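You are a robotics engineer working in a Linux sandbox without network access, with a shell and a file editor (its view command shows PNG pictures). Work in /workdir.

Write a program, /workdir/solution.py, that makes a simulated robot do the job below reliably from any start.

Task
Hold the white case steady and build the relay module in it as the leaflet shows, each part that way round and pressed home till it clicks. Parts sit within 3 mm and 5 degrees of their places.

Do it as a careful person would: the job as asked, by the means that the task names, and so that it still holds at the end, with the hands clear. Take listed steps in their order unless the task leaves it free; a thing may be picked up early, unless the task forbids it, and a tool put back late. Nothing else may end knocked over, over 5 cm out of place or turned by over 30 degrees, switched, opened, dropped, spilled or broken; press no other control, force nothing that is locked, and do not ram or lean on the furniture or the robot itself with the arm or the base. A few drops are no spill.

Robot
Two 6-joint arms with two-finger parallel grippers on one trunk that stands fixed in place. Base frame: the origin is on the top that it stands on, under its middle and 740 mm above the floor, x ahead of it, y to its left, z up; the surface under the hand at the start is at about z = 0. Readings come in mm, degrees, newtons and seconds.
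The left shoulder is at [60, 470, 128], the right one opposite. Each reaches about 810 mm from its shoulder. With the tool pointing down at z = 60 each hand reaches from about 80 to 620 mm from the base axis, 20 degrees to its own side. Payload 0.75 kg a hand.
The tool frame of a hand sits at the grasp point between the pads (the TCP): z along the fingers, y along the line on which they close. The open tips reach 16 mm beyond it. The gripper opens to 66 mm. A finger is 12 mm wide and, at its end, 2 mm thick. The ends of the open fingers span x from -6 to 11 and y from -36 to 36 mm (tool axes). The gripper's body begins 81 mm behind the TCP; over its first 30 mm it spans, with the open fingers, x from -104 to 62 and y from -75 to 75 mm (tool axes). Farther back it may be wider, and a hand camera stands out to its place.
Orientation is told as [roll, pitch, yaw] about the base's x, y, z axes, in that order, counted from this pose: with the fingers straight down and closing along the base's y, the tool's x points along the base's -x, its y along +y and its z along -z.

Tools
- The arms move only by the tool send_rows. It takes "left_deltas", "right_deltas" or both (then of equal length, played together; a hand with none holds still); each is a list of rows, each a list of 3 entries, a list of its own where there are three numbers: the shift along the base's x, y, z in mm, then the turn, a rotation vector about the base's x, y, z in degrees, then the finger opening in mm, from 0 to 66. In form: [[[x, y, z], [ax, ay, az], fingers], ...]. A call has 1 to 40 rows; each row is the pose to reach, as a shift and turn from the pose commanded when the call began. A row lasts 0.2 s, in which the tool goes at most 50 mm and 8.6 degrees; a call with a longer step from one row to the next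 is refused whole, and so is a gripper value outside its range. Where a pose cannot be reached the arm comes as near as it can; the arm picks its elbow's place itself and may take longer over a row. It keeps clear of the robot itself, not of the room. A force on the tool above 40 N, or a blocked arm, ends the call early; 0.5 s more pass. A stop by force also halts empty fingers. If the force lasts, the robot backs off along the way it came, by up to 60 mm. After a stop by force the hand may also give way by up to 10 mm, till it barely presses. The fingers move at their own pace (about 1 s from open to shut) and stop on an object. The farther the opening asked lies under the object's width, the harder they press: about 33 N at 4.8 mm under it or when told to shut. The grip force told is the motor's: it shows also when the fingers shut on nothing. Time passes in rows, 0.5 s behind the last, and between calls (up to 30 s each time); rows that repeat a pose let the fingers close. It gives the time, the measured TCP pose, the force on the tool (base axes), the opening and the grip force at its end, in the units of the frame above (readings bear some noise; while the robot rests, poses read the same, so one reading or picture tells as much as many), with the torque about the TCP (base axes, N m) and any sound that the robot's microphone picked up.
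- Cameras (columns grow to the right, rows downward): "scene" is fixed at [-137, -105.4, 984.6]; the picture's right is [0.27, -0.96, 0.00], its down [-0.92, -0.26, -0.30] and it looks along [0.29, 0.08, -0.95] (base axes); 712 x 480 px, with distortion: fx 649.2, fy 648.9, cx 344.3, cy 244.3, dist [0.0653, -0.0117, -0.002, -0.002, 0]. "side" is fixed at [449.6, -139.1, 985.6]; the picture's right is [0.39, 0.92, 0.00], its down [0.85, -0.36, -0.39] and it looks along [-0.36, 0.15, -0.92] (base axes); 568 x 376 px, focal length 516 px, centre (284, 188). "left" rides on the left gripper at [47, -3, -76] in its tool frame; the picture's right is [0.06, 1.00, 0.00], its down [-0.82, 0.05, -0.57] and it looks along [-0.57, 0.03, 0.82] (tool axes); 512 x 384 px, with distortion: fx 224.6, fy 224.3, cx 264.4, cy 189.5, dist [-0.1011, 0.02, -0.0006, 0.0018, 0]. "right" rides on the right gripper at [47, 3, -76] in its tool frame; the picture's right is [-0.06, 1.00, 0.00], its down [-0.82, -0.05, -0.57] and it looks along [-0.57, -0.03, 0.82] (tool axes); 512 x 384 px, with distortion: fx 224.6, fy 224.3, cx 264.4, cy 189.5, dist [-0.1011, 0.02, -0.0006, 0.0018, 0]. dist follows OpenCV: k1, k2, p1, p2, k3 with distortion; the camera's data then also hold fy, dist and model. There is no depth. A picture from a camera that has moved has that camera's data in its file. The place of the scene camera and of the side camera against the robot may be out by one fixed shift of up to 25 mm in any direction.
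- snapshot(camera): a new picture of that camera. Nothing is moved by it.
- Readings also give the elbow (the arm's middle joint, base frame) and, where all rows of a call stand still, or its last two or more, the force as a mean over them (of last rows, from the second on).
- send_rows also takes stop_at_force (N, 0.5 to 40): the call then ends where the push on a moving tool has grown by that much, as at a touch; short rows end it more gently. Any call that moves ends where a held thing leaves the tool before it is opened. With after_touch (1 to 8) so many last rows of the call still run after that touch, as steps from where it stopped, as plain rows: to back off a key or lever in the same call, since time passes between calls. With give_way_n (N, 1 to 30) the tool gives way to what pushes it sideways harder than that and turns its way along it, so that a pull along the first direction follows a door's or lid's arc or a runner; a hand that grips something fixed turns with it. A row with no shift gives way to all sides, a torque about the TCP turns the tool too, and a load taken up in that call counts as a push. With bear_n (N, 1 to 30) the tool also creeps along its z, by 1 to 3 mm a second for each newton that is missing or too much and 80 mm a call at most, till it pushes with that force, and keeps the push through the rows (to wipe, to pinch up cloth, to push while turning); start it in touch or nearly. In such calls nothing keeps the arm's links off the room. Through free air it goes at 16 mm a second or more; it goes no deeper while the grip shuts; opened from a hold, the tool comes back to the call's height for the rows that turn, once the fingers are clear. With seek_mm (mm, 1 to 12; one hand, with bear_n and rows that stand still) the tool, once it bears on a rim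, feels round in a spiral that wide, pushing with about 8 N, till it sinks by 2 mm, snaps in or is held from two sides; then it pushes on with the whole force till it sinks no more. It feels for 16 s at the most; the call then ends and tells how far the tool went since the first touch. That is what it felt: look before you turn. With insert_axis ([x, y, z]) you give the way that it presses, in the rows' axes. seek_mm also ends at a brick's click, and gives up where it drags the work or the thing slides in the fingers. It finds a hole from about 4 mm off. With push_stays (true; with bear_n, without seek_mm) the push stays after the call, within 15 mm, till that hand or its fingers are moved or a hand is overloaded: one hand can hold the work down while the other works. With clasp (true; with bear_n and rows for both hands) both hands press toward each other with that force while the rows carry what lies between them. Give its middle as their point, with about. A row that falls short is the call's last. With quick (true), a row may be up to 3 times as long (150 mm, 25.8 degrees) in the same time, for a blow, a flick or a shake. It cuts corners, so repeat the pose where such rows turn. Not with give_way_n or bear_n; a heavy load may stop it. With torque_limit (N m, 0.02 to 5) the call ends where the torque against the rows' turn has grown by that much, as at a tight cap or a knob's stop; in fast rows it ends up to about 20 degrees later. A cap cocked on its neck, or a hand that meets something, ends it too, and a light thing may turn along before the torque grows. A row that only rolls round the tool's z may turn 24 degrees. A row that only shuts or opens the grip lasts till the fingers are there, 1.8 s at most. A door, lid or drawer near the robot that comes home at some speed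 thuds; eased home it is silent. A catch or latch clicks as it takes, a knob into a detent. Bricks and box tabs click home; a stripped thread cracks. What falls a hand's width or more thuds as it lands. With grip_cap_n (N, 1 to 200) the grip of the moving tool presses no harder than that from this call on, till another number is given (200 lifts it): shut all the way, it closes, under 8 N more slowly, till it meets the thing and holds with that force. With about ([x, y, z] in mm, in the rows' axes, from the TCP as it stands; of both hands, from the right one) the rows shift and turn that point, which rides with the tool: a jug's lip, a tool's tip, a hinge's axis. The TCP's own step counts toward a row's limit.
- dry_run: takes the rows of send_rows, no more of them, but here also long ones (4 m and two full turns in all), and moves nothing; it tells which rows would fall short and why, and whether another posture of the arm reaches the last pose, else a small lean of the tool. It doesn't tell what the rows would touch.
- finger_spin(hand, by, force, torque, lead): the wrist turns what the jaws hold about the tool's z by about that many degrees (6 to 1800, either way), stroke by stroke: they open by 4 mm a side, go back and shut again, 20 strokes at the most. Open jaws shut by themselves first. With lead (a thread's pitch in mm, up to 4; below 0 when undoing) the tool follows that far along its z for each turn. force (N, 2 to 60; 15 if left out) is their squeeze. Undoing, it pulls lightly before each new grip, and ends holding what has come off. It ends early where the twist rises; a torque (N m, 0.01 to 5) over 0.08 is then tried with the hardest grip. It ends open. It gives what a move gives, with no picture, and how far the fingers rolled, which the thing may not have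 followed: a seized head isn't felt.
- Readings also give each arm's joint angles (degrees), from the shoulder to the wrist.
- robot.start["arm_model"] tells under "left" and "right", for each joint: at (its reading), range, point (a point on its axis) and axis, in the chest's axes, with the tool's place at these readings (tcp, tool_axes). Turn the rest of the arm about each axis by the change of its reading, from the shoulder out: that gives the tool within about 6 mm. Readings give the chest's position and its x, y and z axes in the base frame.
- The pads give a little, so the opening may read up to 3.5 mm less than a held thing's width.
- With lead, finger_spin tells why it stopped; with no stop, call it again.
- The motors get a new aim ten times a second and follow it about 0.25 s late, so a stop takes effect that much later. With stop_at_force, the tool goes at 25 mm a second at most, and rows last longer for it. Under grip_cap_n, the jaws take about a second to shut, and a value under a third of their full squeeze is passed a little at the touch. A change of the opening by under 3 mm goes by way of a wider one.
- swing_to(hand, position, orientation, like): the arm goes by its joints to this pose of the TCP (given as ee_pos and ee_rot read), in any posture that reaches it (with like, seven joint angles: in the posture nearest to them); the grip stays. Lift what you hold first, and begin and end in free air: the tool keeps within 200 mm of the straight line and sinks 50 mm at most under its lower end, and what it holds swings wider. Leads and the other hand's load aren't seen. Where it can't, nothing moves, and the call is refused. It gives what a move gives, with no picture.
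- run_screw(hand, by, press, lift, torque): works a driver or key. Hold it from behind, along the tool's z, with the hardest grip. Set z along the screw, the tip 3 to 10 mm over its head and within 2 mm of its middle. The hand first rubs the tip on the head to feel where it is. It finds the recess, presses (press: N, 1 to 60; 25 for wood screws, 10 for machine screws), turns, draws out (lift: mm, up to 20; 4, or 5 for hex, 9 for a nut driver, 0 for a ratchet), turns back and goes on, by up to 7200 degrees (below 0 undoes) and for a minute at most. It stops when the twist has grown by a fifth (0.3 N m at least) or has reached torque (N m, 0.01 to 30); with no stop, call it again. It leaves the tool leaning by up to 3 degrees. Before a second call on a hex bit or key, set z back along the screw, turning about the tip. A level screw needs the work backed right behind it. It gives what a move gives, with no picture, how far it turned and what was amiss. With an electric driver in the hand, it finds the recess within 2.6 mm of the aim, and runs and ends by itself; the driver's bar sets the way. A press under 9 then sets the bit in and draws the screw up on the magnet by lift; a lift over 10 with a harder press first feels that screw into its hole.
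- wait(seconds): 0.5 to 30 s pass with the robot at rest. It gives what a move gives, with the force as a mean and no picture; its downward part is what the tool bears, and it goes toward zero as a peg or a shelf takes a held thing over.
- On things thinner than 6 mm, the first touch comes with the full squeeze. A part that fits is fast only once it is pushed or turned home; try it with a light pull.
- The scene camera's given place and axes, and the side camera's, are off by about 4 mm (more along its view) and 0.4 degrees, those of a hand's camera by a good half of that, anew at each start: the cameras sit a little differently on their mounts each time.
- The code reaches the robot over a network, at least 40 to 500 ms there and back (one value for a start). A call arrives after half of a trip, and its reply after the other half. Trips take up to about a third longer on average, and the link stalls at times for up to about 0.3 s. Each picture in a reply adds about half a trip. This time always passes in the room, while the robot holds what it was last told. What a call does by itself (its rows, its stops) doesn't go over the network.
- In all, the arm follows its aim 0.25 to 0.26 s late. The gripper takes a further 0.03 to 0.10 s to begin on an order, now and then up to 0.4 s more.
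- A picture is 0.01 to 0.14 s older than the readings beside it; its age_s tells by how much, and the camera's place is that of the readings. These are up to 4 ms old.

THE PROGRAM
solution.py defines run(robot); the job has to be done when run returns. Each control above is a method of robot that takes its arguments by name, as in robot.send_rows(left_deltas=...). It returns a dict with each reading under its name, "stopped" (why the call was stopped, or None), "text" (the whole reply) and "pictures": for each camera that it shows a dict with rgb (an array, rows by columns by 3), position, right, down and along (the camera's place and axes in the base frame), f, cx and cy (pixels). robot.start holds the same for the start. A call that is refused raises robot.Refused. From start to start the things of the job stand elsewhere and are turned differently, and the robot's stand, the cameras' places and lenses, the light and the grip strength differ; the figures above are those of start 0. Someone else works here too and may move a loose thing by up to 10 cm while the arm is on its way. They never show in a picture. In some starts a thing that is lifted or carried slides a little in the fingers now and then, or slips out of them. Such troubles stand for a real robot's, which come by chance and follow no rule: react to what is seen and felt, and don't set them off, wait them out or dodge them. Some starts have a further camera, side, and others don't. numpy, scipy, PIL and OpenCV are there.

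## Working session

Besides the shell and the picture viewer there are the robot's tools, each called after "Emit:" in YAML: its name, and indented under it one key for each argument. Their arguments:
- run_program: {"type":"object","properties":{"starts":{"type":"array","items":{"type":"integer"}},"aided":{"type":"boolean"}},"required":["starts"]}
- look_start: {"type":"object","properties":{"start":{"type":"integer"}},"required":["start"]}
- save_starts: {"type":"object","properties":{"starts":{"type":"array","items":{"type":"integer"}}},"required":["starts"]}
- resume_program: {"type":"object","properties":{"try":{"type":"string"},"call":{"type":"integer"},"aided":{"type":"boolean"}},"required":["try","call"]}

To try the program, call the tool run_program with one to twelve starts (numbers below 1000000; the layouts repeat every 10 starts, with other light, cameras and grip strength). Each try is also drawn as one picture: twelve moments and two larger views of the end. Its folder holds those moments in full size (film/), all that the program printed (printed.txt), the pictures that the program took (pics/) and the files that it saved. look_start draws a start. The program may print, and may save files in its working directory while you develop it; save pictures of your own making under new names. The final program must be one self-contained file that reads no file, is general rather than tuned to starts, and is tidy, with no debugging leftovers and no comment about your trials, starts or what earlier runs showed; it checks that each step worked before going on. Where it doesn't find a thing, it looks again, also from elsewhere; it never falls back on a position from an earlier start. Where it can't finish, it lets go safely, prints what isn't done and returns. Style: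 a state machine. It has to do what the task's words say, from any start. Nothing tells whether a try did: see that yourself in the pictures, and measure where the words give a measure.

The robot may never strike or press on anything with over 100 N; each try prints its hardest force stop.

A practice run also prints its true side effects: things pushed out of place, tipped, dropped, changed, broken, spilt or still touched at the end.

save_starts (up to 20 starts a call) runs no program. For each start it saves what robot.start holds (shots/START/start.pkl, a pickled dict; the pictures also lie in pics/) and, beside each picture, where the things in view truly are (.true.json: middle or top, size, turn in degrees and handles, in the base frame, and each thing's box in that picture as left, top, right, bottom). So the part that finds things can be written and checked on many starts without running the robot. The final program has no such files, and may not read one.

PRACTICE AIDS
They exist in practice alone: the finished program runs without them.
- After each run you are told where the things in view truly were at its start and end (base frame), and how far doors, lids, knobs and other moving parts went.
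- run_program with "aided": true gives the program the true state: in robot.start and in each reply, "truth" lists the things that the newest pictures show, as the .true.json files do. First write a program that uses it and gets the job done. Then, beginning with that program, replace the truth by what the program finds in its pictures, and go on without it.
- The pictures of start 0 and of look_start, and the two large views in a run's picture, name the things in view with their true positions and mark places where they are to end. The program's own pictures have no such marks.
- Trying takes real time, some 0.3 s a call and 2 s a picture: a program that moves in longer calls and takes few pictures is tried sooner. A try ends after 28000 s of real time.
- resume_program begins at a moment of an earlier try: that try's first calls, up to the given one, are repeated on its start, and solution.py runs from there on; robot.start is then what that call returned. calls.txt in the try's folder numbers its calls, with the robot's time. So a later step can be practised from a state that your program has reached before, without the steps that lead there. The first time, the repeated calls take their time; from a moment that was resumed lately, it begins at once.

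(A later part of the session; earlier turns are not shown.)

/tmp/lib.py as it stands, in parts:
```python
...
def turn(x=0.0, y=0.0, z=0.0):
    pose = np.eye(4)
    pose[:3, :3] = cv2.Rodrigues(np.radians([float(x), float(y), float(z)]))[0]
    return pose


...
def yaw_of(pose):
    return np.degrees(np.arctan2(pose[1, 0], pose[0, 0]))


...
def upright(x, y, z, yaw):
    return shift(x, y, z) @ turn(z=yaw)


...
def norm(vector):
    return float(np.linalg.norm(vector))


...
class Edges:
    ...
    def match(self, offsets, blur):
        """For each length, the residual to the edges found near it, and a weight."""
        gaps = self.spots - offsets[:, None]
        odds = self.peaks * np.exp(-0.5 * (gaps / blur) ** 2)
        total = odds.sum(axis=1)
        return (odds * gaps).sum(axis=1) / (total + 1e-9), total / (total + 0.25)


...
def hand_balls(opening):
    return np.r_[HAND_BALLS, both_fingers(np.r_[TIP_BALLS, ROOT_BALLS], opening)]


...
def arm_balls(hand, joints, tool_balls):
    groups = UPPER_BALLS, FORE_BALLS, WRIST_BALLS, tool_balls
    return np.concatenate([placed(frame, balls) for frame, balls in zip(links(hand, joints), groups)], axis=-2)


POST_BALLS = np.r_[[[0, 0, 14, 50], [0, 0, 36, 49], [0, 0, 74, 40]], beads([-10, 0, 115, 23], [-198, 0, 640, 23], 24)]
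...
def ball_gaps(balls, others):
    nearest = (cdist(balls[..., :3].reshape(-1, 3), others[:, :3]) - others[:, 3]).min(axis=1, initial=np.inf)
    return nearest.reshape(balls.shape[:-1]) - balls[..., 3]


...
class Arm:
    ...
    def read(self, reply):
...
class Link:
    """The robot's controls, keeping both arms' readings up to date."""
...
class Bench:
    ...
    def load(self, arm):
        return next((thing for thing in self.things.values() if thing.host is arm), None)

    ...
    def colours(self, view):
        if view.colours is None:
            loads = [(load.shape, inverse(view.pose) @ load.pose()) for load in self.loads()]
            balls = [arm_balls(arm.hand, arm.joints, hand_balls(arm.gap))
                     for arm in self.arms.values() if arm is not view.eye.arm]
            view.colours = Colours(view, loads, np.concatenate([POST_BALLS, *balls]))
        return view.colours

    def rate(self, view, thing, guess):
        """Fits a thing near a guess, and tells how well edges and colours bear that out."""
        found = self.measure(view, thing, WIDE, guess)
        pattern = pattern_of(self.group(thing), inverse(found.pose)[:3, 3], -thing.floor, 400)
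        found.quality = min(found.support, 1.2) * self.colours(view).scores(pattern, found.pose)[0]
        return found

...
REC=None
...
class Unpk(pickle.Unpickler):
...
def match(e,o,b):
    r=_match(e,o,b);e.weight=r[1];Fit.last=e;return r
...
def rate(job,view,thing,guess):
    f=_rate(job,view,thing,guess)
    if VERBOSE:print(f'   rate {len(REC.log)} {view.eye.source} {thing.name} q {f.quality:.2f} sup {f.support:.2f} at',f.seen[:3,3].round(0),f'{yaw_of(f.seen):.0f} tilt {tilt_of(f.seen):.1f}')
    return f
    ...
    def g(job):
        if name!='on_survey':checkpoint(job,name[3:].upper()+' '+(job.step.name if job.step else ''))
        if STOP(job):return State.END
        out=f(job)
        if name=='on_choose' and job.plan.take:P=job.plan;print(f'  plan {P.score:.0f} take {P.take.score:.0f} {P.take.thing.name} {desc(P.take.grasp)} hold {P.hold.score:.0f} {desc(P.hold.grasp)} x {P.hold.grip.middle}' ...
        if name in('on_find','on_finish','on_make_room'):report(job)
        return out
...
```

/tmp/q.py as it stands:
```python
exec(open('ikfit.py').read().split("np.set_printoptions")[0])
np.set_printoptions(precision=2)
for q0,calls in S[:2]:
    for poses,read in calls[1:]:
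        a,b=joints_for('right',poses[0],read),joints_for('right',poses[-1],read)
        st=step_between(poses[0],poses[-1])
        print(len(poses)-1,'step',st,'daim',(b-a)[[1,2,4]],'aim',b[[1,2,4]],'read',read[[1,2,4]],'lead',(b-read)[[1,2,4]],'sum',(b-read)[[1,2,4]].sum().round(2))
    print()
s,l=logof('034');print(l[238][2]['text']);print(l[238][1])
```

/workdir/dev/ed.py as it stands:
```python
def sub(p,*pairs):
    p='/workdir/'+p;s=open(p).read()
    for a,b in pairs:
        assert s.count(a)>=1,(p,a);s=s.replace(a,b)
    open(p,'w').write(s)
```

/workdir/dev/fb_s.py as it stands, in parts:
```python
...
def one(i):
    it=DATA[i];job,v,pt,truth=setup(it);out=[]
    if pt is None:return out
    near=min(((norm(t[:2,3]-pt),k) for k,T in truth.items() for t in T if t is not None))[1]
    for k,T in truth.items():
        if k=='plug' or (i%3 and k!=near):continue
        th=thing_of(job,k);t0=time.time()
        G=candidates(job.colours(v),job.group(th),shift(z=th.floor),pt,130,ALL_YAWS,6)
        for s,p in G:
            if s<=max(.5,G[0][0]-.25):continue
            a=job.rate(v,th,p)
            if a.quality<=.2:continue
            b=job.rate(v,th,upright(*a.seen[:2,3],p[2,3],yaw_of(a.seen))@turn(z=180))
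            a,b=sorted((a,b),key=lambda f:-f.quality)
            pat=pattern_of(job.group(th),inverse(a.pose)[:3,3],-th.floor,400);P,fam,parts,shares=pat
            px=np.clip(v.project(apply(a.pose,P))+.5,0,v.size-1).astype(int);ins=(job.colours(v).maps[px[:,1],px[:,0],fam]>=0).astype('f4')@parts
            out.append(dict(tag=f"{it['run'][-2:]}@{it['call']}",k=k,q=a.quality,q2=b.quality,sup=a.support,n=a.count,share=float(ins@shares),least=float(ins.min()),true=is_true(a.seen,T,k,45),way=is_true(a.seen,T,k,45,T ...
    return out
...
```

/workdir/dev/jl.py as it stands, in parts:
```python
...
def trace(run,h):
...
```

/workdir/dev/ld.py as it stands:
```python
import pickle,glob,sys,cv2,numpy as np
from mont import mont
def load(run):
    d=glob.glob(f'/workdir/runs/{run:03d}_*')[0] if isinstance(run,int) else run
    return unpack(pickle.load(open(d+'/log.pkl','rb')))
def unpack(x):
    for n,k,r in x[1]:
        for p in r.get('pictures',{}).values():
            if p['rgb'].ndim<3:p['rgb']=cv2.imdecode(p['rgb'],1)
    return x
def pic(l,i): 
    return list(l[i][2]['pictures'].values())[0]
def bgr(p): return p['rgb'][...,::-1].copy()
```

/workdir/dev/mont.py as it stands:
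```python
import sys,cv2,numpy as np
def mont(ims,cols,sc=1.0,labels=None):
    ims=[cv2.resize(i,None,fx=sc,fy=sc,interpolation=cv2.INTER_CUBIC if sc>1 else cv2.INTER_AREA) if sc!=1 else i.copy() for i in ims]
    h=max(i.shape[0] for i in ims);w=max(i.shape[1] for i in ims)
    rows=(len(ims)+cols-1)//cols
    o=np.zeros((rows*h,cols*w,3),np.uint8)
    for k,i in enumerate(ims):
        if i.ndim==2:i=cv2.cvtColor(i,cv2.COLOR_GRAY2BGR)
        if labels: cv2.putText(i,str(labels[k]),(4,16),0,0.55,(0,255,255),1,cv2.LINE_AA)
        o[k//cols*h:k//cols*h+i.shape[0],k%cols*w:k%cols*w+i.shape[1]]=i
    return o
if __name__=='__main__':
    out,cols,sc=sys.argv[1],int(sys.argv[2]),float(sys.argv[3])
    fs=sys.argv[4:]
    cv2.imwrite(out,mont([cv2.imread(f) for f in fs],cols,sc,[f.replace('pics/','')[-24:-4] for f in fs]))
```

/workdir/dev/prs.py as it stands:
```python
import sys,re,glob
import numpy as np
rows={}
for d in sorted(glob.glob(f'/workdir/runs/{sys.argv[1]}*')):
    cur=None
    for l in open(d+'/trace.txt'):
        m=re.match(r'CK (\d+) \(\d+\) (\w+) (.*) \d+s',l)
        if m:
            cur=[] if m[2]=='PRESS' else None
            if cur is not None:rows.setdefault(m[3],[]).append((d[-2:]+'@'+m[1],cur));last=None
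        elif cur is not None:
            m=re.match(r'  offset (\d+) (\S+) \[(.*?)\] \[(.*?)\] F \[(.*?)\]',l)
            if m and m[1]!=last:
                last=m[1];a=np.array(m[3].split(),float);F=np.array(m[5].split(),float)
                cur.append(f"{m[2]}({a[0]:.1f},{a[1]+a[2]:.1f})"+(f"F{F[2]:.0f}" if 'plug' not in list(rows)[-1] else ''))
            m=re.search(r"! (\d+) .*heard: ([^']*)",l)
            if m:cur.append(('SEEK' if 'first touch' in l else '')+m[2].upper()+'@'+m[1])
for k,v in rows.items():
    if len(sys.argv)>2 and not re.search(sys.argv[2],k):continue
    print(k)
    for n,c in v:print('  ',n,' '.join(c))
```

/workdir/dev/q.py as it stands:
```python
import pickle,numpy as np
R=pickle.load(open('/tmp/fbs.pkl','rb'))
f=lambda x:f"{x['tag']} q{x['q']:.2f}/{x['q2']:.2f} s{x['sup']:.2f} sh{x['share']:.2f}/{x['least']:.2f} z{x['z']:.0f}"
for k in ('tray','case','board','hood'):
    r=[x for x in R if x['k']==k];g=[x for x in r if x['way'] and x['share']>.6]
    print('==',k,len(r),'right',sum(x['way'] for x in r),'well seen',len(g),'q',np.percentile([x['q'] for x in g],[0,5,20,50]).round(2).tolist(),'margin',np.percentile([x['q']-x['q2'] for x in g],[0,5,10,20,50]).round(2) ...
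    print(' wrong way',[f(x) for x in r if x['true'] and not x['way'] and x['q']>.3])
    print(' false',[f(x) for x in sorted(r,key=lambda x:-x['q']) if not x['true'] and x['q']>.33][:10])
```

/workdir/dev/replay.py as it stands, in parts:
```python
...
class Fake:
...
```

```bash
cd /workdir/dev; python - <<'EOF'
from ed import sub
sub('dev/fb_s.py',
("b=job.rate(v,th,upright(*a.seen[:2,3],p[2,3],yaw_of(a.seen))@turn(z=180))","b=job.rate(v,th,a.seen@turn(z=180))"),
("least=float(ins.min())","least=float(min((job.colours(v).maps[px[:,1],px[:,0],0]>=0)[fam==f].mean() for f in set(fam)))"),
("if k=='plug' or (i%3 and k!=near)","if k in('plug','tray') or (i%3 and k!=near)"))
sub('dev/q.py',("('tray','case'","('case'"),("    print(' wrong way'","    print(' right but',[f(x) for x in r if x['way'] and x['q']>.42 and (x['q']-x['q2']<.1 or x['least']<.4)])\n    print(' wrong way'"))
EOF
export OMP_NUM_THREADS=1 OPENBLAS_NUM_THREADS=1; time timeout 570 python fb_s.py "range(0,418)"; python q.py
```

```text
== case 160 right 116 well seen 108 q [0.21, 0.53, 0.65, 0.7] margin [0.01, 0.03, 0.06, 0.19, 0.23] share [0.6, 0.7, 0.82]
 right but ['30@26 q0.72/0.44 s0.81 sh0.66/0.00 z0', '30@26 q0.72/0.46 s0.82 sh0.66/0.00 z1', '30@36 q0.72/0.47 s0.80 sh0.68/0.00 z2', '30@36 q0.72/0.47 s0.80 sh0.68/0.00 z2', '31@30 q0.61/0.41 s0.74 sh0.59/0.08 z-5', '31@30 q0.62/0.39 s0.74 sh0.58/0.08 z-6', '31@30 q0.62/0.39 s0.75 sh0.60/0.08 z-5', '31@40 q0.66/0.44 s0.76 sh0.74/0.00 z2', '31@40 q0.66/0.43 s0.76 sh0.76/0.00 z2', '32@16 q0.74/0.49 s0.83 sh0.80/0.00 z-5', '32@26 q0.72/0.47 s0.80 sh0.73/0.00 z-1', '32@26 q0.54/0.47 s0.69 sh0.69/0.00 z-7', '32@26 q0.55/0.48 s0.65 sh0.72/0.00 z-8', '33@14 q0.74/0.50 s0.85 sh0.76/0.00 z4', '35@14 q0.72/0.48 s0.83 sh0.77/0.18 z1', '36@20 q0.71/0.45 s0.81 sh0.70/0.00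 z6', '36@20 q0.71/0.47 s0.81 sh0.70/0.00 z6', '40@14 q0.65/0.58 s0.77 sh0.93/0.85 z-1', '40@16 q0.57/0.44 s0.67 sh0.72/0.00 z-0', '40@16 q0.65/0.43 s0.75 sh0.67/0.00 z-1', '43@14 q0.70/0.47 s0.81 sh0.76/0.00 z4', '43@14 q0.72/0.47 s0.82 sh0.78/0.00 z4', '43@28 q0.64/0.63 s0.71 sh0.85/0.74 z-7', '43@34 q0.72/0.45 s0.80 sh0.62/0.00 z3', '43@52 q0.62/0.59 s0.71 sh0.52/0.45 z4', '46@26 q0.70/0.46 s0.79 sh0.73/0.00 z-1', '52@20 q0.76/0.50 s0.85 sh0.77/0.00 z-5', '53@14 q0.71/0.46 s0.79 sh0.75/0.18 z5', '54@18 q0.71/0.67 s0.77 sh0.83/0.64 z1', '54@18 q0.70/0.67 s0.77 sh0.80/0.62 z1', '57@16 q0.74/0.46 s0.85 sh0.69/0.28 z4', '59@24 q0.60/0.55 s0.67 sh0.60/0.54 z-4', '59@30 q0.62/0.40 s0.69 sh0.58/0.00 z-4', '61@11 q0.66/0.41 s0.74 sh0.63/0.20 z-2', '61@21 q0.66/0.44 s0.75 sh0.75/0.00 z2', '61@21 q0.66/0.43 s0.76 sh0.77/0.00 z2', '62@13 q0.69/0.46 s0.79 sh0.77/0.00 z-5', '62@13 q0.65/0.47 s0.76 sh0.76/0.00 z-6', '62@13 q0.67/0.45 s0.76 sh0.76/0.00 z-3', '62@31 q0.69/0.45 s0.75 sh0.75/0.00 z1', '63@11 q0.68/0.44 s0.77 sh0.70/0.00 z5', '63@11 q0.47/0.43 s0.56 sh0.72/0.00 z-4', '63@24 q0.58/0.57 s0.65 sh0.81/0.67 z-7', '67@11 q0.63/0.42 s0.73 sh0.77/0.26 z-2', '67@11 q0.63/0.42 s0.73 sh0.77/0.26 z-2', '67@11 q0.65/0.42 s0.73 sh0.76/0.26 z-2', '67@29 q0.69/0.43 s0.80 sh0.65/0.06 z-0', '67@29 q0.70/0.43 s0.80 sh0.66/0.06 z0', '67@33 q0.53/0.44 s0.63 sh0.73/0.66 z6', '69@13 q0.67/0.65 s0.75 sh0.78/0.62 z-0', '69@15 q0.68/0.64 s0.75 sh0.81/0.59 z-0', '69@15 q0.68/0.66 s0.75 sh0.82/0.60 z-0']
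 wrong way ['30@26 q0.32/0.23 s0.58 sh0.87/0.72 z2', '31@40 q0.33/0.28 s0.48 sh0.73/0.00 z-0', '32@16 q0.45/0.23 s0.76 sh0.90/0.78 z-6', '33@14 q0.50/0.27 s0.84 sh0.87/0.73 z4', '33@14 q0.49/0.30 s0.83 sh0.86/0.72 z4', '35@14 q0.48/0.24 s0.82 sh0.86/0.67 z2', '37@14 q0.48/0.48 s0.81 sh0.90/0.82 z2', '38@14 q0.48/0.32 s0.80 sh0.94/0.82 z-1', '39@20 q0.45/0.27 s0.75 sh0.98/0.94 z-1', '59@24 q0.48/0.26 s0.60 sh0.42/0.00 z7', '61@11 q0.59/0.57 s0.67 sh0.61/0.00 z-2', '61@21 q0.42/0.24 s0.75 sh0.86/0.83 z2', '63@11 q0.42/0.41 s0.76 sh0.77/0.55 z5', '67@17 q0.32/0.21 s0.41 sh0.55/0.00 z9', '67@29 q0.37/0.21 s0.53 sh0.75/0.29 z1', '68@11 q0.47/0.43 s0.76 sh0.98/0.95 z4', '69@13 q0.66/0.36 s0.75 sh0.68/0.00 z0', '69@29 q0.40/0.23 s0.49 sh0.48/0.00 z-5']
 false ['43@28 q0.39/0.28 s0.48 sh0.74/0.00 z5', '57@16 q0.38/0.28 s0.55 sh0.77/0.00 z5', '59@18 q0.35/0.32 s0.50 sh0.61/0.00 z-6']
== board 98 right 93 well seen 84 q [0.21, 0.38, 0.52, 0.59] margin [0.0, 0.08, 0.11, 0.16, 0.22] share [0.52, 0.75, 0.99]
 right but ['30@40 q0.64/0.32 s0.83 sh0.36/0.00 z-1', '31@42 q0.54/0.44 s0.81 sh0.49/0.45 z-1', '32@30 q0.69/0.50 s0.92 sh0.42/0.15 z-8', '58@18 q0.58/0.46 s0.82 sh0.49/0.40 z-2']
 wrong way ['36@16 q0.38/0.23 s0.62 sh1.00/1.00 z-1', '43@38 q0.34/0.29 s0.51 sh0.63/0.59 z-0']
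 false []
== hood 197 right 97 well seen 81 q [0.2, 0.25, 0.72, 0.83] margin [0.11, 0.15, 0.21, 0.47, 0.61] share [0.46, 0.66, 0.93]
 right but ['30@30 q0.90/0.16 s0.98 sh0.70/0.19 z2', '31@56 q0.77/0.19 s0.92 sh0.60/0.00 z-2', '31@60 q0.62/0.44 s0.85 sh0.50/0.33 z2', '32@20 q0.85/0.16 s0.95 sh0.54/0.00 z-4', '36@24 q0.83/0.15 s0.95 sh0.41/0.00 z-5', '39@24 q0.84/0.18 s0.96 sh0.60/0.00 z2', '43@28 q0.79/0.18 s0.92 sh0.37/0.00 z10', '46@20 q0.88/0.16 s0.98 sh0.67/0.21 z-4', '46@20 q0.88/0.17 s0.98 sh0.66/0.12 z-4', '46@30 q0.85/0.14 s0.97 sh0.55/0.14 z-6', '52@24 q0.85/0.14 s0.95 sh0.52/0.00 z-4', '61@43 q0.80/0.20 s0.95 sh0.61/0.00 z-1', '61@43 q0.82/0.20 s0.95 sh0.64/0.00 z-1', '61@47 q0.65/0.41 s0.87 sh0.47/0.31 z2', '62@17 q0.81/0.14 s0.90 sh0.51/0.00 z-4', '62@35 q0.77/0.13 s0.88 sh0.48/0.00 z-4', '63@24 q0.56/0.17 s0.73 sh0.28/0.00 z6', '66@31 q0.86/0.15 s0.98 sh0.58/0.18 z-6', '68@15 q0.86/0.12 s0.98 sh0.48/0.00 z1']
 wrong way ['30@34 q0.33/0.21 s0.51 sh0.72/0.37 z0', '31@60 q0.41/0.30 s0.62 sh0.43/0.00 z7']
 false ['52@16 q0.55/0.51 s0.65 sh0.66/0.00 z4', '52@28 q0.54/0.32 s0.60 sh0.66/0.00 z6', '43@34 q0.50/0.23 s0.62 sh0.65/0.00 z8', '52@22 q0.48/0.19 s0.56 sh0.51/0.00 z0', '59@28 q0.40/0.09 s0.55 sh0.60/0.00 z2', '43@34 q0.39/0.24 s0.48 sh0.64/0.00 z12', '36@28 q0.37/0.26 s0.45 sh0.64/0.00 z11', '43@52 q0.37/0.10 s0.57 sh0.53/0.25 z3', '43@52 q0.37/0.14 s0.56 sh0.57/0.26 z-9', '36@18 q0.36/0.13 s0.44 sh0.65/0.00 z-0']
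real	3m23.366s
user	6m16.547s
sys	0m1.828s
```

```bash
cd /workdir/dev; cat > q.py <<'EOF'
import re,glob,numpy as np
R={};big=[]
for d in sorted(glob.glob('/workdir/runs/04[03]_*')):
    cur=''
    for l in open(d+'/trace.txt'):
        m=re.match(r'CK \d+ \(\d+\) (\w+) (.*) \d+s',l)
        if m:cur=m[1];stp=m[2].split()[-1] if m[2] else ''
        m=re.match(r'   see (\d+) (.*?) sup (\S+) n (\d+) \[(.*?)\]',l)
        if m:
            t=np.array(m[5].split(),float);k=re.sub(r' (relay )?\d','',m[2])
            R.setdefault((cur,k),[]).append((float(m[3]),np.linalg.norm(t[:3])))
            if np.linalg.norm(t[:3])>5 or (float(m[3])<.55 and int(m[4])>0 and cur!='RELEASE'):big.append(f'{d[-2:]}@{m[1]} {cur[:4]} {stp[:4]} {k[:5]} {m[3]} {np.linalg.norm(t[:3]):.0f}')
for k,v in sorted(R.items()):
    if len(v)>15:v=np.array(v);print(k,len(v),np.percentile(v[:,0],[0,2,10,50]).round(2).tolist(),np.percentile(v[:,1],[50,90,99]).round(1).tolist())
print(len(big));print(' | '.join(big[:130]))
EOF
python q.py
```

```text
('ALIGN', 'blue') 148 [0.23, 0.57, 0.64, 0.77] [0.0, 0.1, 1.8]
('ALIGN', 'board') 80 [0.64, 0.67, 0.72, 0.76] [0.1, 0.1, 0.2]
('ALIGN', 'case') 844 [0.0, 0.0, 0.57, 0.73] [0.4, 1.0, 2.3]
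('ALIGN', 'converter') 71 [0.34, 0.55, 0.61, 0.66] [0.0, 0.1, 2.4]
('ALIGN', 'display') 68 [0.52, 0.81, 0.83, 0.89] [0.1, 0.2, 1.6]
('ALIGN', 'fuse') 69 [0.29, 0.56, 0.74, 0.79] [0.1, 0.2, 4.2]
('ALIGN', 'hood') 69 [0.11, 0.19, 0.87, 0.93] [0.1, 0.2, 2.8]
('ALIGN', 'orange') 137 [0.17, 0.48, 0.67, 0.77] [0.1, 0.2, 2.2]
('ALIGN', 'plug') 437 [0.41, 0.56, 0.61, 0.69] [0.1, 0.3, 1.2]
('ALIGN', 'radio') 66 [0.55, 0.56, 0.61, 0.72] [0.1, 0.2, 0.3]
('HOLD', 'case') 198 [0.37, 0.39, 0.46, 0.82] [1.0, 2.3, 8.9]
('MAKE_ROOM', 'case') 24 [0.61, 0.65, 0.73, 0.81] [1.0, 1.5, 2.0]
('PICK', 'blue') 76 [0.75, 0.76, 0.84, 0.94] [0.7, 1.5, 2.9]
('PICK', 'board') 38 [0.69, 0.72, 0.74, 0.78] [0.6, 1.0, 1.2]
('PICK', 'case') 81 [0.65, 0.68, 0.72, 0.78] [0.6, 1.0, 1.6]
('PICK', 'converter') 38 [0.6, 0.6, 0.61, 0.69] [0.4, 1.3, 1.7]
('PICK', 'display') 40 [0.6, 0.61, 0.66, 0.82] [0.6, 1.1, 1.6]
('PICK', 'fuse') 38 [0.75, 0.76, 0.8, 0.91] [0.5, 0.7, 1.0]
('PICK', 'hood') 40 [0.84, 0.86, 0.89, 0.94] [0.5, 0.8, 2.0]
('PICK', 'orange') 76 [0.72, 0.75, 0.81, 0.92] [1.1, 2.8, 3.1]
('PICK', 'plug') 138 [0.49, 0.6, 0.66, 0.78] [0.8, 2.0, 3.5]
('PICK', 'radio') 39 [0.25, 0.58, 0.73, 0.84] [0.6, 0.8, 6.6]
('PICK', 'tray') 152 [0.67, 0.68, 0.71, 0.78] [0.8, 1.3, 2.2]
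('PRESS', 'case') 446 [0.29, 0.54, 0.62, 0.7] [0.4, 1.2, 3.0]
('PRESS', 'plug') 450 [0.49, 0.56, 0.62, 0.7] [0.1, 0.2, 1.1]
('RELAY', 'plug') 113 [0.02, 0.35, 0.71, 0.8] [0.4, 1.2, 4.7]
('RELEASE', 'blue') 38 [0.88, 0.92, 0.94, 0.97] [0.4, 0.7, 0.9]
('RELEASE', 'board') 19 [0.75, 0.75, 0.76, 0.8] [0.4, 0.6, 0.8]
('RELEASE', 'case') 259 [0.63, 0.66, 0.73, 0.8] [0.7, 1.5, 3.0]
('RELEASE', 'converter') 19 [0.57, 0.58, 0.62, 0.68] [0.5, 1.0, 1.1]
('RELEASE', 'display') 20 [0.93, 0.93, 0.93, 0.96] [0.5, 1.3, 1.4]
('RELEASE', 'fuse') 19 [0.84, 0.84, 0.87, 0.93] [0.6, 0.9, 1.1]
('RELEASE', 'hood') 19 [0.88, 0.89, 0.92, 0.96] [0.2, 0.3, 0.4]
('RELEASE', 'orange') 38 [0.75, 0.75, 0.78, 0.92] [0.6, 1.3, 1.9]
('RELEASE', 'plug') 68 [0.75, 0.77, 0.8, 0.87] [0.7, 1.1, 1.7]
('RELEASE', 'radio') 19 [0.8, 0.8, 0.81, 0.85] [0.6, 1.1, 1.2]
110
50@436 ALIG plug case 0.51 1 | 50@508 ALIG plug case 0.49 0 | 50@508 ALIG plug case 0.60 5 | 50@512 ALIG plug case 0.45 1 | 50@520 PRES plug case 0.54 0 | 50@522 PRES plug case 0.54 1 | 50@524 PRES plug case 0.53 1 | 50@526 PRES plug case 0.53 1 | 51@681 PRES plug case 0.33 2 | 51@769 ALIG plug case 0.54 1 | 52@106 ALIG 1 orang 0.47 0 | 52@248 ALIG fuse fuse 0.29 0 | 52@277 PICK radi radio 0.25 1 | 52@277 PICK radi radio 0.87 10 | 52@421 ALIG plug case 0.51 1 | 52@428 ALIG plug case 0.54 0 | 52@430 PRES plug case 0.52 0 | 52@432 PRES plug case 0.54 0 | 52@434 PRES plug case 0.52 0 | 52@440 PRES plug case 0.54 2 | 52@443 PRES plug case 0.50 4 | 52@469 ALIG plug case 0.49 1 | 52@469 ALIG plug case 0.49 1 | 52@499 ALIG plug case 0.52 1 | 52@503 ALIG plug case 0.52 0 | 52@506 ALIG plug case 0.54 0 | 52@507 ALIG plug case 0.54 0 | 52@743 HOLD plug case 0.51 3 | 53@211 ALIG conv conve 0.34 0 | 53@406 ALIG plug case 0.53 0 | 54@185 ALIG 2 orang 0.49 0 | 54@520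 PRES plug case 0.29 2 | 54@520 PRES plug case 0.56 7 | 55@462 ALIG plug case 0.52 1 | 55@507 ALIG plug case 0.54 1 | 56@376 HOLD plug case 0.84 6 | 57@75 ALIG boar case 0.44 0 | 57@518 RELA plug plug 0.49 1 | 57@518 RELA plug plug 0.52 1 | 57@538 PICK plug plug 0.49 3 | 57@538 PICK plug plug 0.52 4 | 57@687 ALIG plug case 0.54 1 | 58@183 ALIG 2 orang 0.45 0 | 58@555 HOLD plug case 0.50 4 | 58@656 HOLD plug case 0.48 3 | 58@656 HOLD plug case 0.50 2 | 58@676 HOLD plug case 0.46 1 | 58@676 HOLD plug case 0.82 12 | 59@84 ALIG boar case 0.54 1 | 59@570 RELA plug plug 0.02 2 | 59@570 RELA plug plug 0.03 5 | 61@520 ALIG plug plug 0.50 0 | 62@203 ALIG 2 blue 0.54 0 | 62@782 HOLD plug case 0.46 1 | 62@782 HOLD plug case 0.46 2 | 62@807 HOLD plug case 0.39 2 | 62@807 HOLD plug case 0.39 2 | 62@835 HOLD plug case 0.43 2 | 62@835 HOLD plug case 0.43 2 | 62@860 HOLD plug case 0.37 2 | 62@860 HOLD plug case 0.39 2 | 62@888 HOLD plug case 0.38 2 | 62@888 HOLD plug case 0.40 3 | 62@916 HOLD plug case 0.40 2 | 62@916 HOLD plug case 0.40 3 | 62@944 HOLD plug case 0.41 2 | 62@944 HOLD plug case 0.40 3 | 62@972 HOLD plug case 0.43 2 | 62@972 HOLD plug case 0.43 2 | 62@1000 HOLD plug case 0.48 2 | 62@1000 HOLD plug case 0.47 2 | 62@1028 HOLD plug case 0.43 2 | 62@1028 HOLD plug case 0.45 2 | 62@1056 HOLD plug case 0.45 4 | 62@1056 HOLD plug case 0.44 4 | 63@121 ALIG 1 orang 0.17 0 | 63@315 ALIG hood hood 0.46 0 | 63@353 ALIG disp displ 0.52 1 | 63@415 ALIG plug plug 0.53 0 | 63@508 ALIG plug plug 0.53 0 | 63@512 ALIG plug plug 0.53 0 | 63@516 PRES plug plug 0.49 0 | 63@518 PRES plug plug 0.50 0 | 63@520 PRES plug plug 0.49 0 | 63@522 PRES plug plug 0.54 0 | 63@524 PRES plug plug 0.54 0 | 63@823 ALIG plug plug 0.52 0 | 65@416 ALIG plug case 0.50 0 | 65@466 ALIG plug plug 0.41 0 | 65@468 ALIG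 plug case 0.50 0 | 65@524 ALIG plug case 0.53 0 | 65@554 ALIG plug case 0.53 1 | 65@608 ALIG plug case 0.52 1 | 65@632 ALIG plug case 0.53 0 | 65@636 ALIG plug plug 0.54 0 | 65@683 ALIG plug case 0.54 0 | 65@821 RELA plug plug 0.31 0 | 65@821 RELA plug plug 0.88 5 | 66@122 ALIG 1 orang 0.54 1 | 66@271 ALIG fuse fuse 0.53 0 | 66@366 HOLD disp case 0.91 5 | 67@83 ALIG boar case 0.40 2 | 67@86 ALIG boar case 0.54 2 | 67@337 ALIG hood hood 0.11 0 | 67@359 ALIG hood hood 0.15 0 | 68@147 ALIG 2 blue 0.23 0 | 68@287 ALIG hood hood 0.25 1 | 68@489 HOLD plug case 0.88 8 | 68@590 HOLD plug case 0.89 10 | 68@657 HOLD plug case 0.89 9
```

```bash
cd /workdir/dev; grep -h -i "out of reach\|would meet" ../runs/04[0-3]_*/trace.txt | cut -c1-330 | awk '!s[substr($0,8,200)]++' | head -20; cat > q.py <<'EOF'
exec(open('replay.py').read())
import re
for d in sorted(glob.glob('/workdir/runs/04[03]_*')+glob.glob('/workdir/runs/03[69]_*')):
    s,l=pickle.load(open(d+'/log.pkl','rb'));REC=Fake(s);L=Link(REC);out=[];least={}
    for i,(n,k,rep) in enumerate(l):
        if 'left_ee_pos' not in rep or n=='snapshot':continue
        for h,a in L.arms.items():
            if n=='send_rows' and h+'_deltas' not in k:continue
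            a.read(rep);B=arm_balls(h,a.reading,hand_balls(a.gap));g=ball_gaps(B,POST_BALLS[2:]);j=g.argmin();g0=ball_gaps(B,POST_BALLS[:2]).min()
            bad='out of reach' in rep['text']
            if bad and len(out)<3:out.append(f'{i+1}{h[0]} g{g.min():.0f}#{j} z{B[j,2]:.0f} base{g0:.0f}')
            elif not bad and g.min()<least.get(h,(99,))[0]:least[h]=(round(g.min()),int(j),i+1)
    print(d[-11:],out,least)
EOF
timeout 500 python q.py
```

```text
  ! 328 ["right hand would fall short: row 1 (row 1: the arm would meet the robot's body; short by 7.0 mm and 4.0 degrees; no clear posture reaches the last pose from here; it does with the tool turned by [-14.0, -5.0, -1.0] degrees about the base axes)"]
  ! 329 ["right hand would fall short: row 1 (row 1: the arm would meet the robot's body; short by 4.0 mm and 2.0 degrees; no clear posture reaches the last pose from here; it does with the tool turned by [-7.0, -12.0, -5.0] degrees about the base axes)"]
  ! 382 ["right hand would fall short: row 1 (row 1: the arm would meet the robot's body; short by 127.0 mm and 31.0 degrees; another posture of the arm reaches the last pose)"]
  ! 455 ["right hand would fall short: row 1 (row 1: the arm would meet the robot's body; short by 4.0 mm and 1.0 degrees; no clear posture reaches the last pose from here; it does with the tool turned by [2.0, -14.0, -6.0] degrees about the base axes)"]
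  ! 532 ["right hand would fall short: row 1 (row 1: the arm would meet the robot's body; short by 10.0 mm and 1.0 degrees; no clear posture reaches the last pose from here; it does with the tool turned by [2.0, -14.0, -6.0] degrees about the base axes)"]
  ! 417 ["right hand would fall short: row 1 (row 1: the arm would meet the robot's body; short by 3.0 mm and 1.0 degrees; no clear posture reaches the last pose from here; it does with the tool turned by [-12.0, -9.0, 1.0] degrees about the base axes)"]
  ! 419 ["right hand would fall short: row 1 (row 1: the arm would meet the robot's body; short by 6.0 mm and 3.0 degrees; no clear posture reaches the last pose from here; it does with the tool turned by [-12.0, -9.0, 3.0] degrees about the base axes)"]
  ! 422 ["right hand would fall short: row 1 (row 1: the arm would meet the robot's body; short by 6.0 mm and 1.0 degrees; no clear posture reaches the last pose from here; it does with the tool turned by [-14.0, 3.0, 3.0] degrees about the base axes)"]
  ! 424 ["right hand would fall short: row 1 (row 1: the arm would meet the robot's body; short by 9.0 mm and 4.0 degrees; no clear posture reaches the last pose from here; it does with the tool turned by [-12.0, -9.0, 4.0] degrees about the base axes)"]
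  ! 426 ["right hand would fall short: row 1 (row 1: the arm would meet the robot's body; short by 3.0 mm and 1.0 degrees; another posture of the arm reaches the last pose)"]
  ! 427 ["right hand would fall short: row 1 (row 1: the arm would meet the robot's body; short by 15.0 mm and 3.0 degrees; no clear posture reaches the last pose from here; it does with the tool turned by [-14.0, 2.0, 5.0] degrees about the base axes)"]
  ! 428 ["right hand would fall short: row 1 (row 1: the arm would meet the robot's body; short by 11.0 mm and 3.0 degrees; no clear posture reaches the last pose from here; it does with the tool turned by [-14.0, 2.0, 5.0] degrees about the base axes)"]
  ! 429 ["right hand would fall short: row 1 (row 1: the arm would meet the robot's body; short by 9.0 mm and 2.0 degrees; no clear posture reaches the last pose from here; it does with the tool turned by [-14.0, 2.0, 5.0] degrees about the base axes)"]
  ! 432 ["right hand would fall short: row 1 (row 1: the arm would meet the robot's body; short by 11.0 mm and 5.0 degrees; no clear posture reaches the last pose from here; it does with the tool turned by [-11.0, -9.0, 5.0] degrees about the base axes)"]
  ! 433 ["right hand would fall short: row 1 (row 1: the arm would meet the robot's body; short by 10.0 mm and 4.0 degrees; no clear posture reaches the last pose from here; it does with the tool turned by [-11.0, -9.0, 5.0] degrees about the base axes)"]
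  ! 476 ['left hand would fall short: row 1 (row 1: the arm would meet the other arm; short by 216.0 mm and 43.0 degrees; no clear posture reaches the last pose from here)']
  ! 477 ["right hand would fall short: row 1 (row 1: the arm would meet the robot's body; short by 179.0 mm and 93.0 degrees; another posture of the arm reaches the last pose)"]
  ! 478 ["right hand would fall short: row 1 (row 1: the arm would meet the robot's body; short by 180.0 mm and 94.0 degrees; another posture of the arm reaches the last pose)"]
  ! 480 ["right hand would fall short: row 1 (row 1: the arm would meet the robot's body; short by 5.0 mm and 0.0 degrees; no clear posture reaches the last pose from here; it does with the tool turned by [-15.0, 3.0, -1.0] degrees about the base axes)"]
  ! 494 ["right hand would fall short: row 1 (row 1: the arm would meet the robot's body; short by 8.0 mm and 1.0 degrees; no clear posture reaches the last pose from here; it does with the tool turned by [-15.0, 3.0, 1.0] degrees about the base axes)"]
036_start30 ['611r g241#42 z174 base251', '647r g229#29 z175 base239', '670r g221#29 z171 base229'] {'right': (6, 45, 399), 'left': (0, 42, 781)}
036_start31 [] {'left': (11, 45, 105), 'right': (7, 48, 455)}
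036_start32 [] {'left': (1, 22, 648), 'right': (40, 50, 420)}
036_start33 [] {'right': (30, 15, 448), 'left': (73, 45, 110)}
036_start34 ['565r g4#42 z128 base16', '576r g19#77 z83 base17', '587r g20#79 z96 base18'] {'left': (27, 18, 528), 'right': (4, 42, 570)}
036_start35 [] {'left': (21, 45, 59), 'right': (21, 48, 725)}
036_start36 ['552r g197#35 z153 base203', '572r g189#35 z141 base193', '591r g204#36 z160 base210'] {'left': (45, 45, 111), 'right': (27, 45, 440)}
036_start37 ['715l g23#79 z87 base18', '725l g21#79 z81 base18', '735r g21#79 z87 base15'] {'right': (16, 67, 746), 'left': (10, 48, 521)}
036_start38 [] {'right': (8, 82, 388), 'left': (23, 18, 737)}
036_start39 [] {'left': (84, 45, 89), 'right': (16, 65, 39)}
039_start40 ['121l g310#50 z204 base315', '154l g322#45 z149 base317'] {'right': (58, 45, 25), 'left': (23, 45, 70)}
039_start43 [] {'right': (16, 66, 502), 'left': (49, 29, 336)}
039_start46 ['255r g189#35 z138 base193'] {'left': (43, 45, 74), 'right': (18, 45, 179)}
040_start50 [] {'right': (3, 66, 435), 'left': (5, 18, 511)}
040_start51 [] {'left': (4, 45, 63), 'right': (4, 15, 456)}
040_start52 [] {'right': (4, 45, 472), 'left': (13, 18, 594)}
040_start53 [] {'right': (7, 48, 457), 'left': (24, 66, 601)}
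040_start54 [] {'left': (0, 50, 538), 'right': (15, 45, 421)}
040_start55 [] {'left': (13, 45, 581), 'right': (11, 15, 488)}
040_start56 ['449r g196#35 z153 base202'] {'left': (8, 35, 530), 'right': (18, 45, 393)}
040_start57 [] {'right': (30, 42, 315), 'left': (22, 45, 549)}
040_start58 [] {'right': (14, 48, 490), 'left': (15, 45, 575)}
040_start59 [] {'left': (14, 45, 533), 'right': (15, 42, 452)}
043_start60 [] {'right': (-1, 45, 403), 'left': (3, 18, 467)}
043_start61 ['522r g-1#15 z213 base42', '524r g-1#15 z213 base42', '526r g-1#15 z213 base41'] {'left': (12, 45, 114), 'right': (-3, 15, 545)}
043_start62 [] {'left': (9, 18, 566), 'right': (3, 45, 442)}
043_start63 [] {'right': (31, 15, 410), 'left': (24, 66, 595)}
043_start64 [] {'left': (15, 35, 516), 'right': (14, 45, 440)}
043_start65 [] {'left': (10, 45, 775), 'right': (5, 15, 591)}
043_start66 [] {'left': (42, 45, 454), 'right': (47, 29, 510)}
043_start67 ['360l g98#81 z158 base112', '588r g22#79 z89 base15'] {'left': (14, 82, 658), 'right': (19, 67, 593)}
043_start68 [] {'left': (13, 45, 509), 'right': (14, 45, 390)}
043_start69 [] {}
```

```bash
cd /workdir/dev; python prs.py 04[03] plug | cut -c1-170
```

```text
front left plug
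   50@440 11.3(-0.6,-0.3) 8.7(-1.3,-0.7) 8.3(-0.9,-0.7) 7.8(-0.5,-0.7) SNAP@447 2.3(-0.2,-0.4)
   51@460 11.3(0.2,-0.3) 7.7(1.8,-0.7) 6.8(1.5,-0.5) 6.5(1.1,-0.7) 5.6(0.5,-0.8) SNAP@469 0.1(0.2,-1.1)
   52@428 10.8(-0.2,0.2) 10.2(-0.2,-2.7) 10.1(-0.4,-2.9) 10.1(-0.5,-3.0) 10.1(-0.7,-3.2) 10.4(-0.8,-3.4) 10.6(-1.0,-3.7)
   52@507 11.3(-0.5,-0.5) 9.0(-0.9,0.2) 8.4(-0.8,0.2) 6.5(-0.4,0.2) SNAP@514 2.6(0.2,0.4)
   53@410 10.4(-0.3,0.5) 8.3(0.6,1.6) 7.7(0.3,1.5) 7.1(-0.2,1.4) SNAP@417 1.4(-0.6,1.2)
   53@445 1.4(-0.4,-0.1) 1.8(-0.3,0.4) 1.8(-0.3,0.3) 1.8(-0.3,0.2) 1.6(-0.2,0.2) 1.4(-0.1,0.2) 1.2(-0.0,0.0)
   54@429 10.8(0.2,-0.5) 8.3(-1.0,-0.3) 8.1(-0.8,-0.2) 8.0(-0.7,-0.1) 7.6(-0.3,0.2) SNAP@438 1.9(-0.2,0.2)
   55@522 11.3(0.2,-0.8) 8.7(0.2,-0.8) 6.7(0.2,-0.8) 5.2(0.0,-0.8) SNAP@529 0.5(-0.3,-1.0)
   56@401 10.6(0.0,-0.8) 9.0(1.0,-0.9) 7.4(0.3,-1.0) 5.6(0.4,-0.9) SNAP@408 2.3(0.4,-0.8)
   57@455 11.4(-0.2,-0.3) 8.1(0.1,-0.3) 6.9(0.0,-0.4) 5.2(-0.2,-0.6) SNAP@462 0.9(-0.2,-0.6)
   58@423 10.9(-0.4,0.0) 9.4(-0.5,0.2) 7.7(-0.3,0.0) 5.6(-0.3,0.1) SNAP@430 1.8(-0.0,0.0)
   58@478 0.8(-0.4,-0.5) 1.3(-0.1,0.7) 1.2(-0.2,0.6) 1.1(-0.3,0.6) 1.0(-0.4,0.5) 1.0(-0.4,0.5) 0.9(-0.5,0.5)
   59@469 11.3(-0.8,0.0) 8.3(0.4,0.4) 6.8(0.3,0.4) 6.6(0.1,0.3) SNAP@476 0.8(-0.5,0.1)
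   60@407 10.9(0.5,-0.4) 8.2(-0.5,-0.4) 6.6(-0.3,-0.5) 4.9(0.1,-0.5) SNAP@414 0.6(0.5,-0.4)
   62@451 11.5(-0.3,-0.5) 6.9(-1.3,-1.4) 6.5(-1.2,-1.4) 5.9(-0.8,-1.4) 5.8(-0.2,-1.3) SNAP@460 -0.1(0.3,-1.3)
   63@421 10.4(0.5,-0.4) 7.1(-0.9,0.9) 5.9(-0.8,1.0) 5.6(-0.8,0.9) 5.3(-0.6,0.9) 5.1(-0.3,0.9) SNAP@432 -1.0(-0.0,1.0)
   64@449 11.5(-0.2,-0.4) 8.0(-0.2,-0.7) 6.0(0.1,-0.7) 4.4(-0.1,-0.7) SNAP@456 0.6(0.1,-0.6)
   65@528 10.4(-0.2,-0.2) 7.6(-0.6,2.1) 7.3(-0.5,2.3)
   65@574 11.5(-0.9,0.6) 8.2(0.7,-1.7) 8.1(0.8,-1.2) 8.2(0.6,-1.1) 8.1(0.6,-1.1) 8.1(0.6,-1.1) 8.1(0.6,-0.9)
   65@694 10.0(0.5,0.5) 9.0(-0.8,0.7) 7.8(-1.1,0.6) 7.1(-0.6,0.5) 4.7(-0.5,0.3) SNAP@703 0.9(-0.4,0.2)
   67@525 11.5(0.3,-0.4) 8.3(0.9,-1.5) 7.3(0.8,-1.4) 7.0(0.5,-1.5) SNAP@532 1.0(-0.1,-1.6)
   68@398 10.8(0.2,-0.6) 8.2(-1.2,-0.5) 7.5(-1.2,-0.5) 7.0(-1.0,-0.7) 6.8(-0.7,-0.7) 6.3(-0.4,-0.7) SNAP@409 0.6(-0.3,-0.5)
front right plug
   50@516 10.5(0.4,0.4) 8.1(-0.9,-0.1) 7.5(-0.6,-0.1) 6.9(-0.1,-0.1) SNAP@523 1.4(0.5,-0.5)
   51@561 11.1(-0.3,-0.7) 7.1(0.1,-1.9) 5.2(0.2,-2.0) 3.8(0.2,-1.9) SNAP@568 -0.1(0.1,-1.9)
   52@611 11.0(0.1,-0.4) 8.3(-0.9,-0.1) 7.0(-0.5,0.1) 6.5(-0.0,0.1) SNAP@618 0.5(0.2,-0.2)
   53@644 10.8(0.0,0.0) 7.2(-0.6,0.1) 6.9(-0.3,-0.1) 4.6(-0.4,-1.1) SNAP@651 0.3(-0.9,-1.3)
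   54@505 11.3(-0.0,-0.6) 8.7(-0.8,-3.6) 8.6(-0.9,-3.7) 8.5(-0.8,-3.2) 8.6(-0.9,-3.4) 8.8(-0.2,-3.6) 8.5(0.3,-3.4)
   54@544 10.5(-0.2,-0.5) 8.2(-0.2,-0.8) 6.4(-0.1,-0.8) 4.6(-0.1,-0.9) SNAP@551 0.4(-0.2,-1.0)
   55@584 11.3(0.1,-0.2) 6.4(0.2,-2.1) 5.9(0.4,-2.2) 6.0(0.3,-2.0) 3.1(-0.7,-1.9) SNAP@593 0.1(-0.7,-2.1)
   56@532 10.6(0.2,-0.7) 7.4(0.4,-0.6) 6.4(0.4,-0.6) 4.5(0.5,-0.7) SNAP@539 0.4(0.5,-0.8)
   57@554 10.2(0.1,-0.5) 7.6(0.4,-0.7) 6.3(0.5,-0.7) 4.9(0.2,-0.6) SNAP@561 0.6(0.0,-0.6)
   58@584 10.6(0.6,0.3) 7.1(1.3,-0.1) 6.2(1.5,-1.3) 5.8(1.1,-1.6) 5.2(0.6,-2.2) 4.9(0.3,-2.3) 4.6(-0.0,-2.3) SNAP@597
   59@544 11.9(0.0,-1.0) 6.6(-0.3,-1.7) 4.2(0.0,-1.7) 3.7(-0.2,-1.7) SNAP@551 -0.2(-0.7,-1.8)
   60@478 10.4(-0.0,-0.7) 7.5(-0.0,0.2) 5.6(-0.0,0.1) 3.9(0.3,0.1) SNAP@485 -0.3(0.6,0.0)
   62@548 11.5(0.1,-0.5) 8.4(0.6,-1.9) 8.4(0.6,-1.6) 8.4(0.8,-1.4) 8.4(0.8,-1.2) 8.4(1.0,-1.0) 8.4(1.3,-0.9)
   62@594 12.2(0.0,-0.4) 7.5(0.9,0.9) 7.1(0.6,0.9) 6.6(0.3,0.8) SNAP@601 0.6(0.1,0.7)
   63@512 10.9(0.2,0.0) 7.8(0.9,-0.2) 6.2(1.1,-0.3) 6.1(1.0,-0.2) 5.8(1.0,-0.3) SNAP@521 0.2(0.8,-0.3)
   64@537 10.2(-0.2,-0.6) 6.9(0.1,-0.6) 5.7(0.0,-0.7) 5.6(0.5,-0.6) SNAP@544 -0.0(0.9,-0.5)
   65@787 11.1(0.1,-0.3) 7.8(-0.6,-0.5) 6.7(-1.1,-0.5) 6.5(-0.9,-0.5) 4.3(-0.1,-0.5) SNAP@796 0.2(-0.2,-0.5)
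   67@661 12.0(0.5,-0.5) 6.9(0.4,-1.2) 5.6(0.6,-1.3) 5.6(0.5,-1.3) SNAP@668 -0.1(0.1,-1.2)
   68@525 11.0(-0.3,-0.5) 6.9(1.0,-1.1) 5.6(0.9,-1.0) 5.6(0.9,-1.0) SNAP@532 -0.5(0.0,-1.1)
back right plug
   50@602 11.6(0.2,-0.7) 6.9(-0.1,-0.9) 5.7(-0.1,-0.9) 4.0(0.1,-1.0) SNAP@609 -0.5(-0.1,-1.0)
   51@669 10.2(0.2,-0.7) 7.9(-1.5,-3.6) 7.9(-1.9,-3.1) 7.9(-1.7,-3.0) 7.9(-1.6,-2.9) 7.9(-1.0,-2.9) 8.1(0.1,-3.0)
   51@723 11.5(0.2,-0.7) 7.6(0.1,-0.2) 5.7(0.6,0.0) 4.0(0.6,0.1) SNAP@730 -0.3(0.6,0.0)
   52@683 11.5(0.4,-0.3) 8.0(0.8,2.3) 8.0(0.7,2.6) 7.9(0.9,2.8) 7.9(1.1,2.8) 7.9(1.4,2.9) 8.0(1.5,2.8)
   52@720 10.6(0.1,-0.3) 6.9(-0.9,-0.3) 6.7(-1.3,-0.2) 6.2(-0.4,-0.6) SNAP@727 0.1(0.2,-0.8)
   53@714 11.6(0.5,-0.2) 6.7(-1.5,-1.6) 5.3(-1.1,-1.5) 4.6(0.2,-1.1) SNAP@721 -0.9(-0.1,-1.5)
   54@606 10.5(-0.2,-0.9) 8.0(-0.7,-1.5) 5.9(-0.9,-1.4) 3.2(0.6,-1.6) SNAP@613 -0.5(0.6,-1.5)
   55@655 11.2(0.2,-0.4) 6.8(-0.5,2.4) 6.3(-0.2,3.1) 6.4(-0.3,3.3) 6.3(0.1,3.5) 6.2(-0.3,3.5) 6.5(-0.1,3.5)
   55@700 11.2(0.3,-0.7) 6.3(-1.0,-1.6) 4.3(0.0,-1.7) 2.8(-0.4,-1.8) SNAP@707 -1.0(0.5,-1.8)
   56@602 11.6(-0.2,-0.7) 7.5(0.6,0.7) 5.4(-0.2,-0.5) 3.8(-0.3,-0.5) SNAP@609 -0.2(-0.2,-0.8)
   57@643 10.7(-0.5,0.0) 7.0(-0.6,-2.6) 5.6(-0.4,-2.5) 4.4(0.3,-2.4) SNAP@650 0.7(0.1,-2.3)
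   58@704 12.2(0.0,-0.1) 7.6(-0.1,-2.5) 6.1(0.2,-1.8) 4.6(0.0,-1.7) SNAP@711 0.6(0.5,-1.8)
   59@678 10.7(0.3,-0.6) 7.7(-1.1,-1.4) 7.2(-0.7,-1.4) 6.7(-0.2,-1.4) 3.2(0.7,-1.7) SNAP@687 1.0(0.6,-1.8)
   60@543 12.0(0.0,-0.6) 8.7(-0.7,-1.0) 6.6(-1.1,-0.6) 4.3(-0.2,-0.7) SNAP@550 0.1(-0.2,-0.7)
   62@657 11.1(0.2,-0.7) 6.9(-0.1,1.6) 6.7(-0.3,2.0) 6.7(-0.2,2.1) 6.6(-0.1,2.2) 6.7(0.0,2.2) 6.8(0.4,2.1)
   62@700 11.2(0.1,-0.7) 6.5(-1.0,1.8) 6.4(-0.9,2.2) 6.6(-1.0,2.5)
   62@746 11.0(-0.4,-0.9) 6.7(-0.2,-1.4) 5.4(-0.0,-1.5) 3.8(-0.2,-1.6) SNAP@753 -0.5(-0.6,-1.4)
   63@637 10.5(0.3,-0.2) 6.2(-0.2,-1.2) 4.7(-0.2,-1.2) 3.0(-0.2,-1.1) SNAP@644 -0.7(0.3,-1.0)
   64@623 10.6(0.0,-0.3) 7.5(0.1,-0.4) 5.4(0.1,-0.4) 3.7(0.2,-0.4) SNAP@630 -0.4(0.2,-0.2)
   65@862 11.7(-0.2,-0.7) 6.4(-1.5,-0.5) 5.8(-1.0,-0.4) 5.3(-0.6,-0.6) 3.0(-0.2,-0.6) SNAP@871 -0.7(0.3,-0.4)
   67@752 10.7(-0.6,-0.5) 7.7(-2.1,-2.9)
   67@797 10.1(-0.5,-1.0) 7.3(-0.1,-0.6) 5.9(0.4,-0.6) 5.8(0.5,-0.6) 3.6(0.2,-0.6) SNAP@806 -0.3(0.2,-0.7)
   68@636 10.6(0.1,-0.7) 8.1(-1.7,-3.1)
   68@678 11.3(0.6,0.4) 7.5(-1.5,-0.5) 6.9(-1.1,-0.5) 6.3(-0.7,-0.6) 5.9(-0.3,-0.6) SNAP@687 0.1(0.3,-0.6)
back left plug
   50@655 11.1(-0.3,-0.9) 7.9(0.5,-1.6) 6.8(0.6,-1.7) 5.0(0.3,-1.7) SNAP@662 1.2(0.1,-1.5)
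   51@785 11.9(-0.4,-0.7) 7.1(1.1,-0.9) 6.3(0.5,-0.8) 5.9(0.1,-1.0) SNAP@792 -0.2(-0.8,-1.1)
   52@767 10.5(0.4,-0.6) 8.4(1.4,-1.9) 7.5(1.2,-1.9) 4.9(0.6,-1.9) SNAP@774 0.9(0.1,-1.8)
   54@655 10.6(0.2,-0.6) 8.3(1.3,-1.5) 6.6(0.2,-1.3) 4.9(0.0,-1.4) SNAP@662 1.0(-0.2,-1.3)
   55@743 11.5(-0.2,-0.3) 8.6(-0.5,0.2) 6.7(-0.1,0.1) 6.5(-0.2,0.2) 6.2(-0.1,0.0) 3.2(-0.1,0.1) SNAP@754 0.4(-0.2,0.0)
   56@692 10.7(0.4,0.2) 7.5(0.8,0.3) 6.3(0.5,0.4) 4.4(0.1,0.7) SNAP@699 0.2(-0.1,1.0)
   57@702 11.5(0.1,-0.1) 7.4(2.1,-3.1) 7.4(2.0,-3.5)
   57@735 11.4(-0.2,-0.6) 6.7(-1.4,-0.6) 5.7(-1.1,-0.7) 5.4(-0.9,-0.7) SNAP@742 -0.4(-0.6,-1.1)
   58@785 10.9(-0.1,-0.4) 8.5(0.3,-1.2) 6.6(0.1,-1.0) 5.1(0.2,-1.1) 4.4(-0.1,-1.1) SNAP@794 1.1(-0.1,-0.8)
   59@730 11.1(0.5,-0.6) 7.8(0.1,-0.7) 5.4(-0.3,-0.8) 4.3(-0.2,-0.9) SNAP@737 0.1(-0.4,-0.9)
   60@694 11.0(-0.2,-0.1) 8.1(1.3,-1.5) 7.1(1.0,-1.5) 6.8(0.7,-1.6) SNAP@701 1.0(-0.1,-1.4)
   63@734 10.7(0.4,-0.7) 5.8(-0.2,1.3) 5.9(-0.4,1.7) 5.7(-0.4,1.9) 5.5(-0.6,2.0) 5.6(-0.8,2.0) 5.9(-1.3,1.8)
   63@797 11.3(0.2,-1.3) 6.4(1.9,-3.5)
   63@842 11.7(-0.3,-1.0) 5.9(0.1,1.2) 5.3(-0.0,-1.1) 4.3(-0.0,-1.7) 1.9(-0.4,-1.7) SNAP@851 -2.0(-0.4,-1.5)
   64@668 11.1(-0.1,-0.7) 8.4(1.0,-0.5) 7.0(0.7,-0.4) 5.2(0.3,-0.5) SNAP@675 0.9(-0.0,-0.5)
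   65@950 11.7(-0.2,0.6) 6.2(0.0,-1.0) 4.9(0.2,-1.0) 3.1(-0.2,-1.1) SNAP@957 -1.4(-0.2,-1.4)
   67@874 11.0(-0.3,0.5) 8.6(0.3,-1.8) 6.2(0.5,-1.7) 5.3(0.5,-1.7) SNAP@881 0.8(0.5,-1.6)
   68@733 9.2(0.4,0.0) 6.5(-1.0,1.1) 5.0(-1.0,1.2) 3.8(-1.0,1.4) SNAP@740 -0.8(-1.0,1.2)
```

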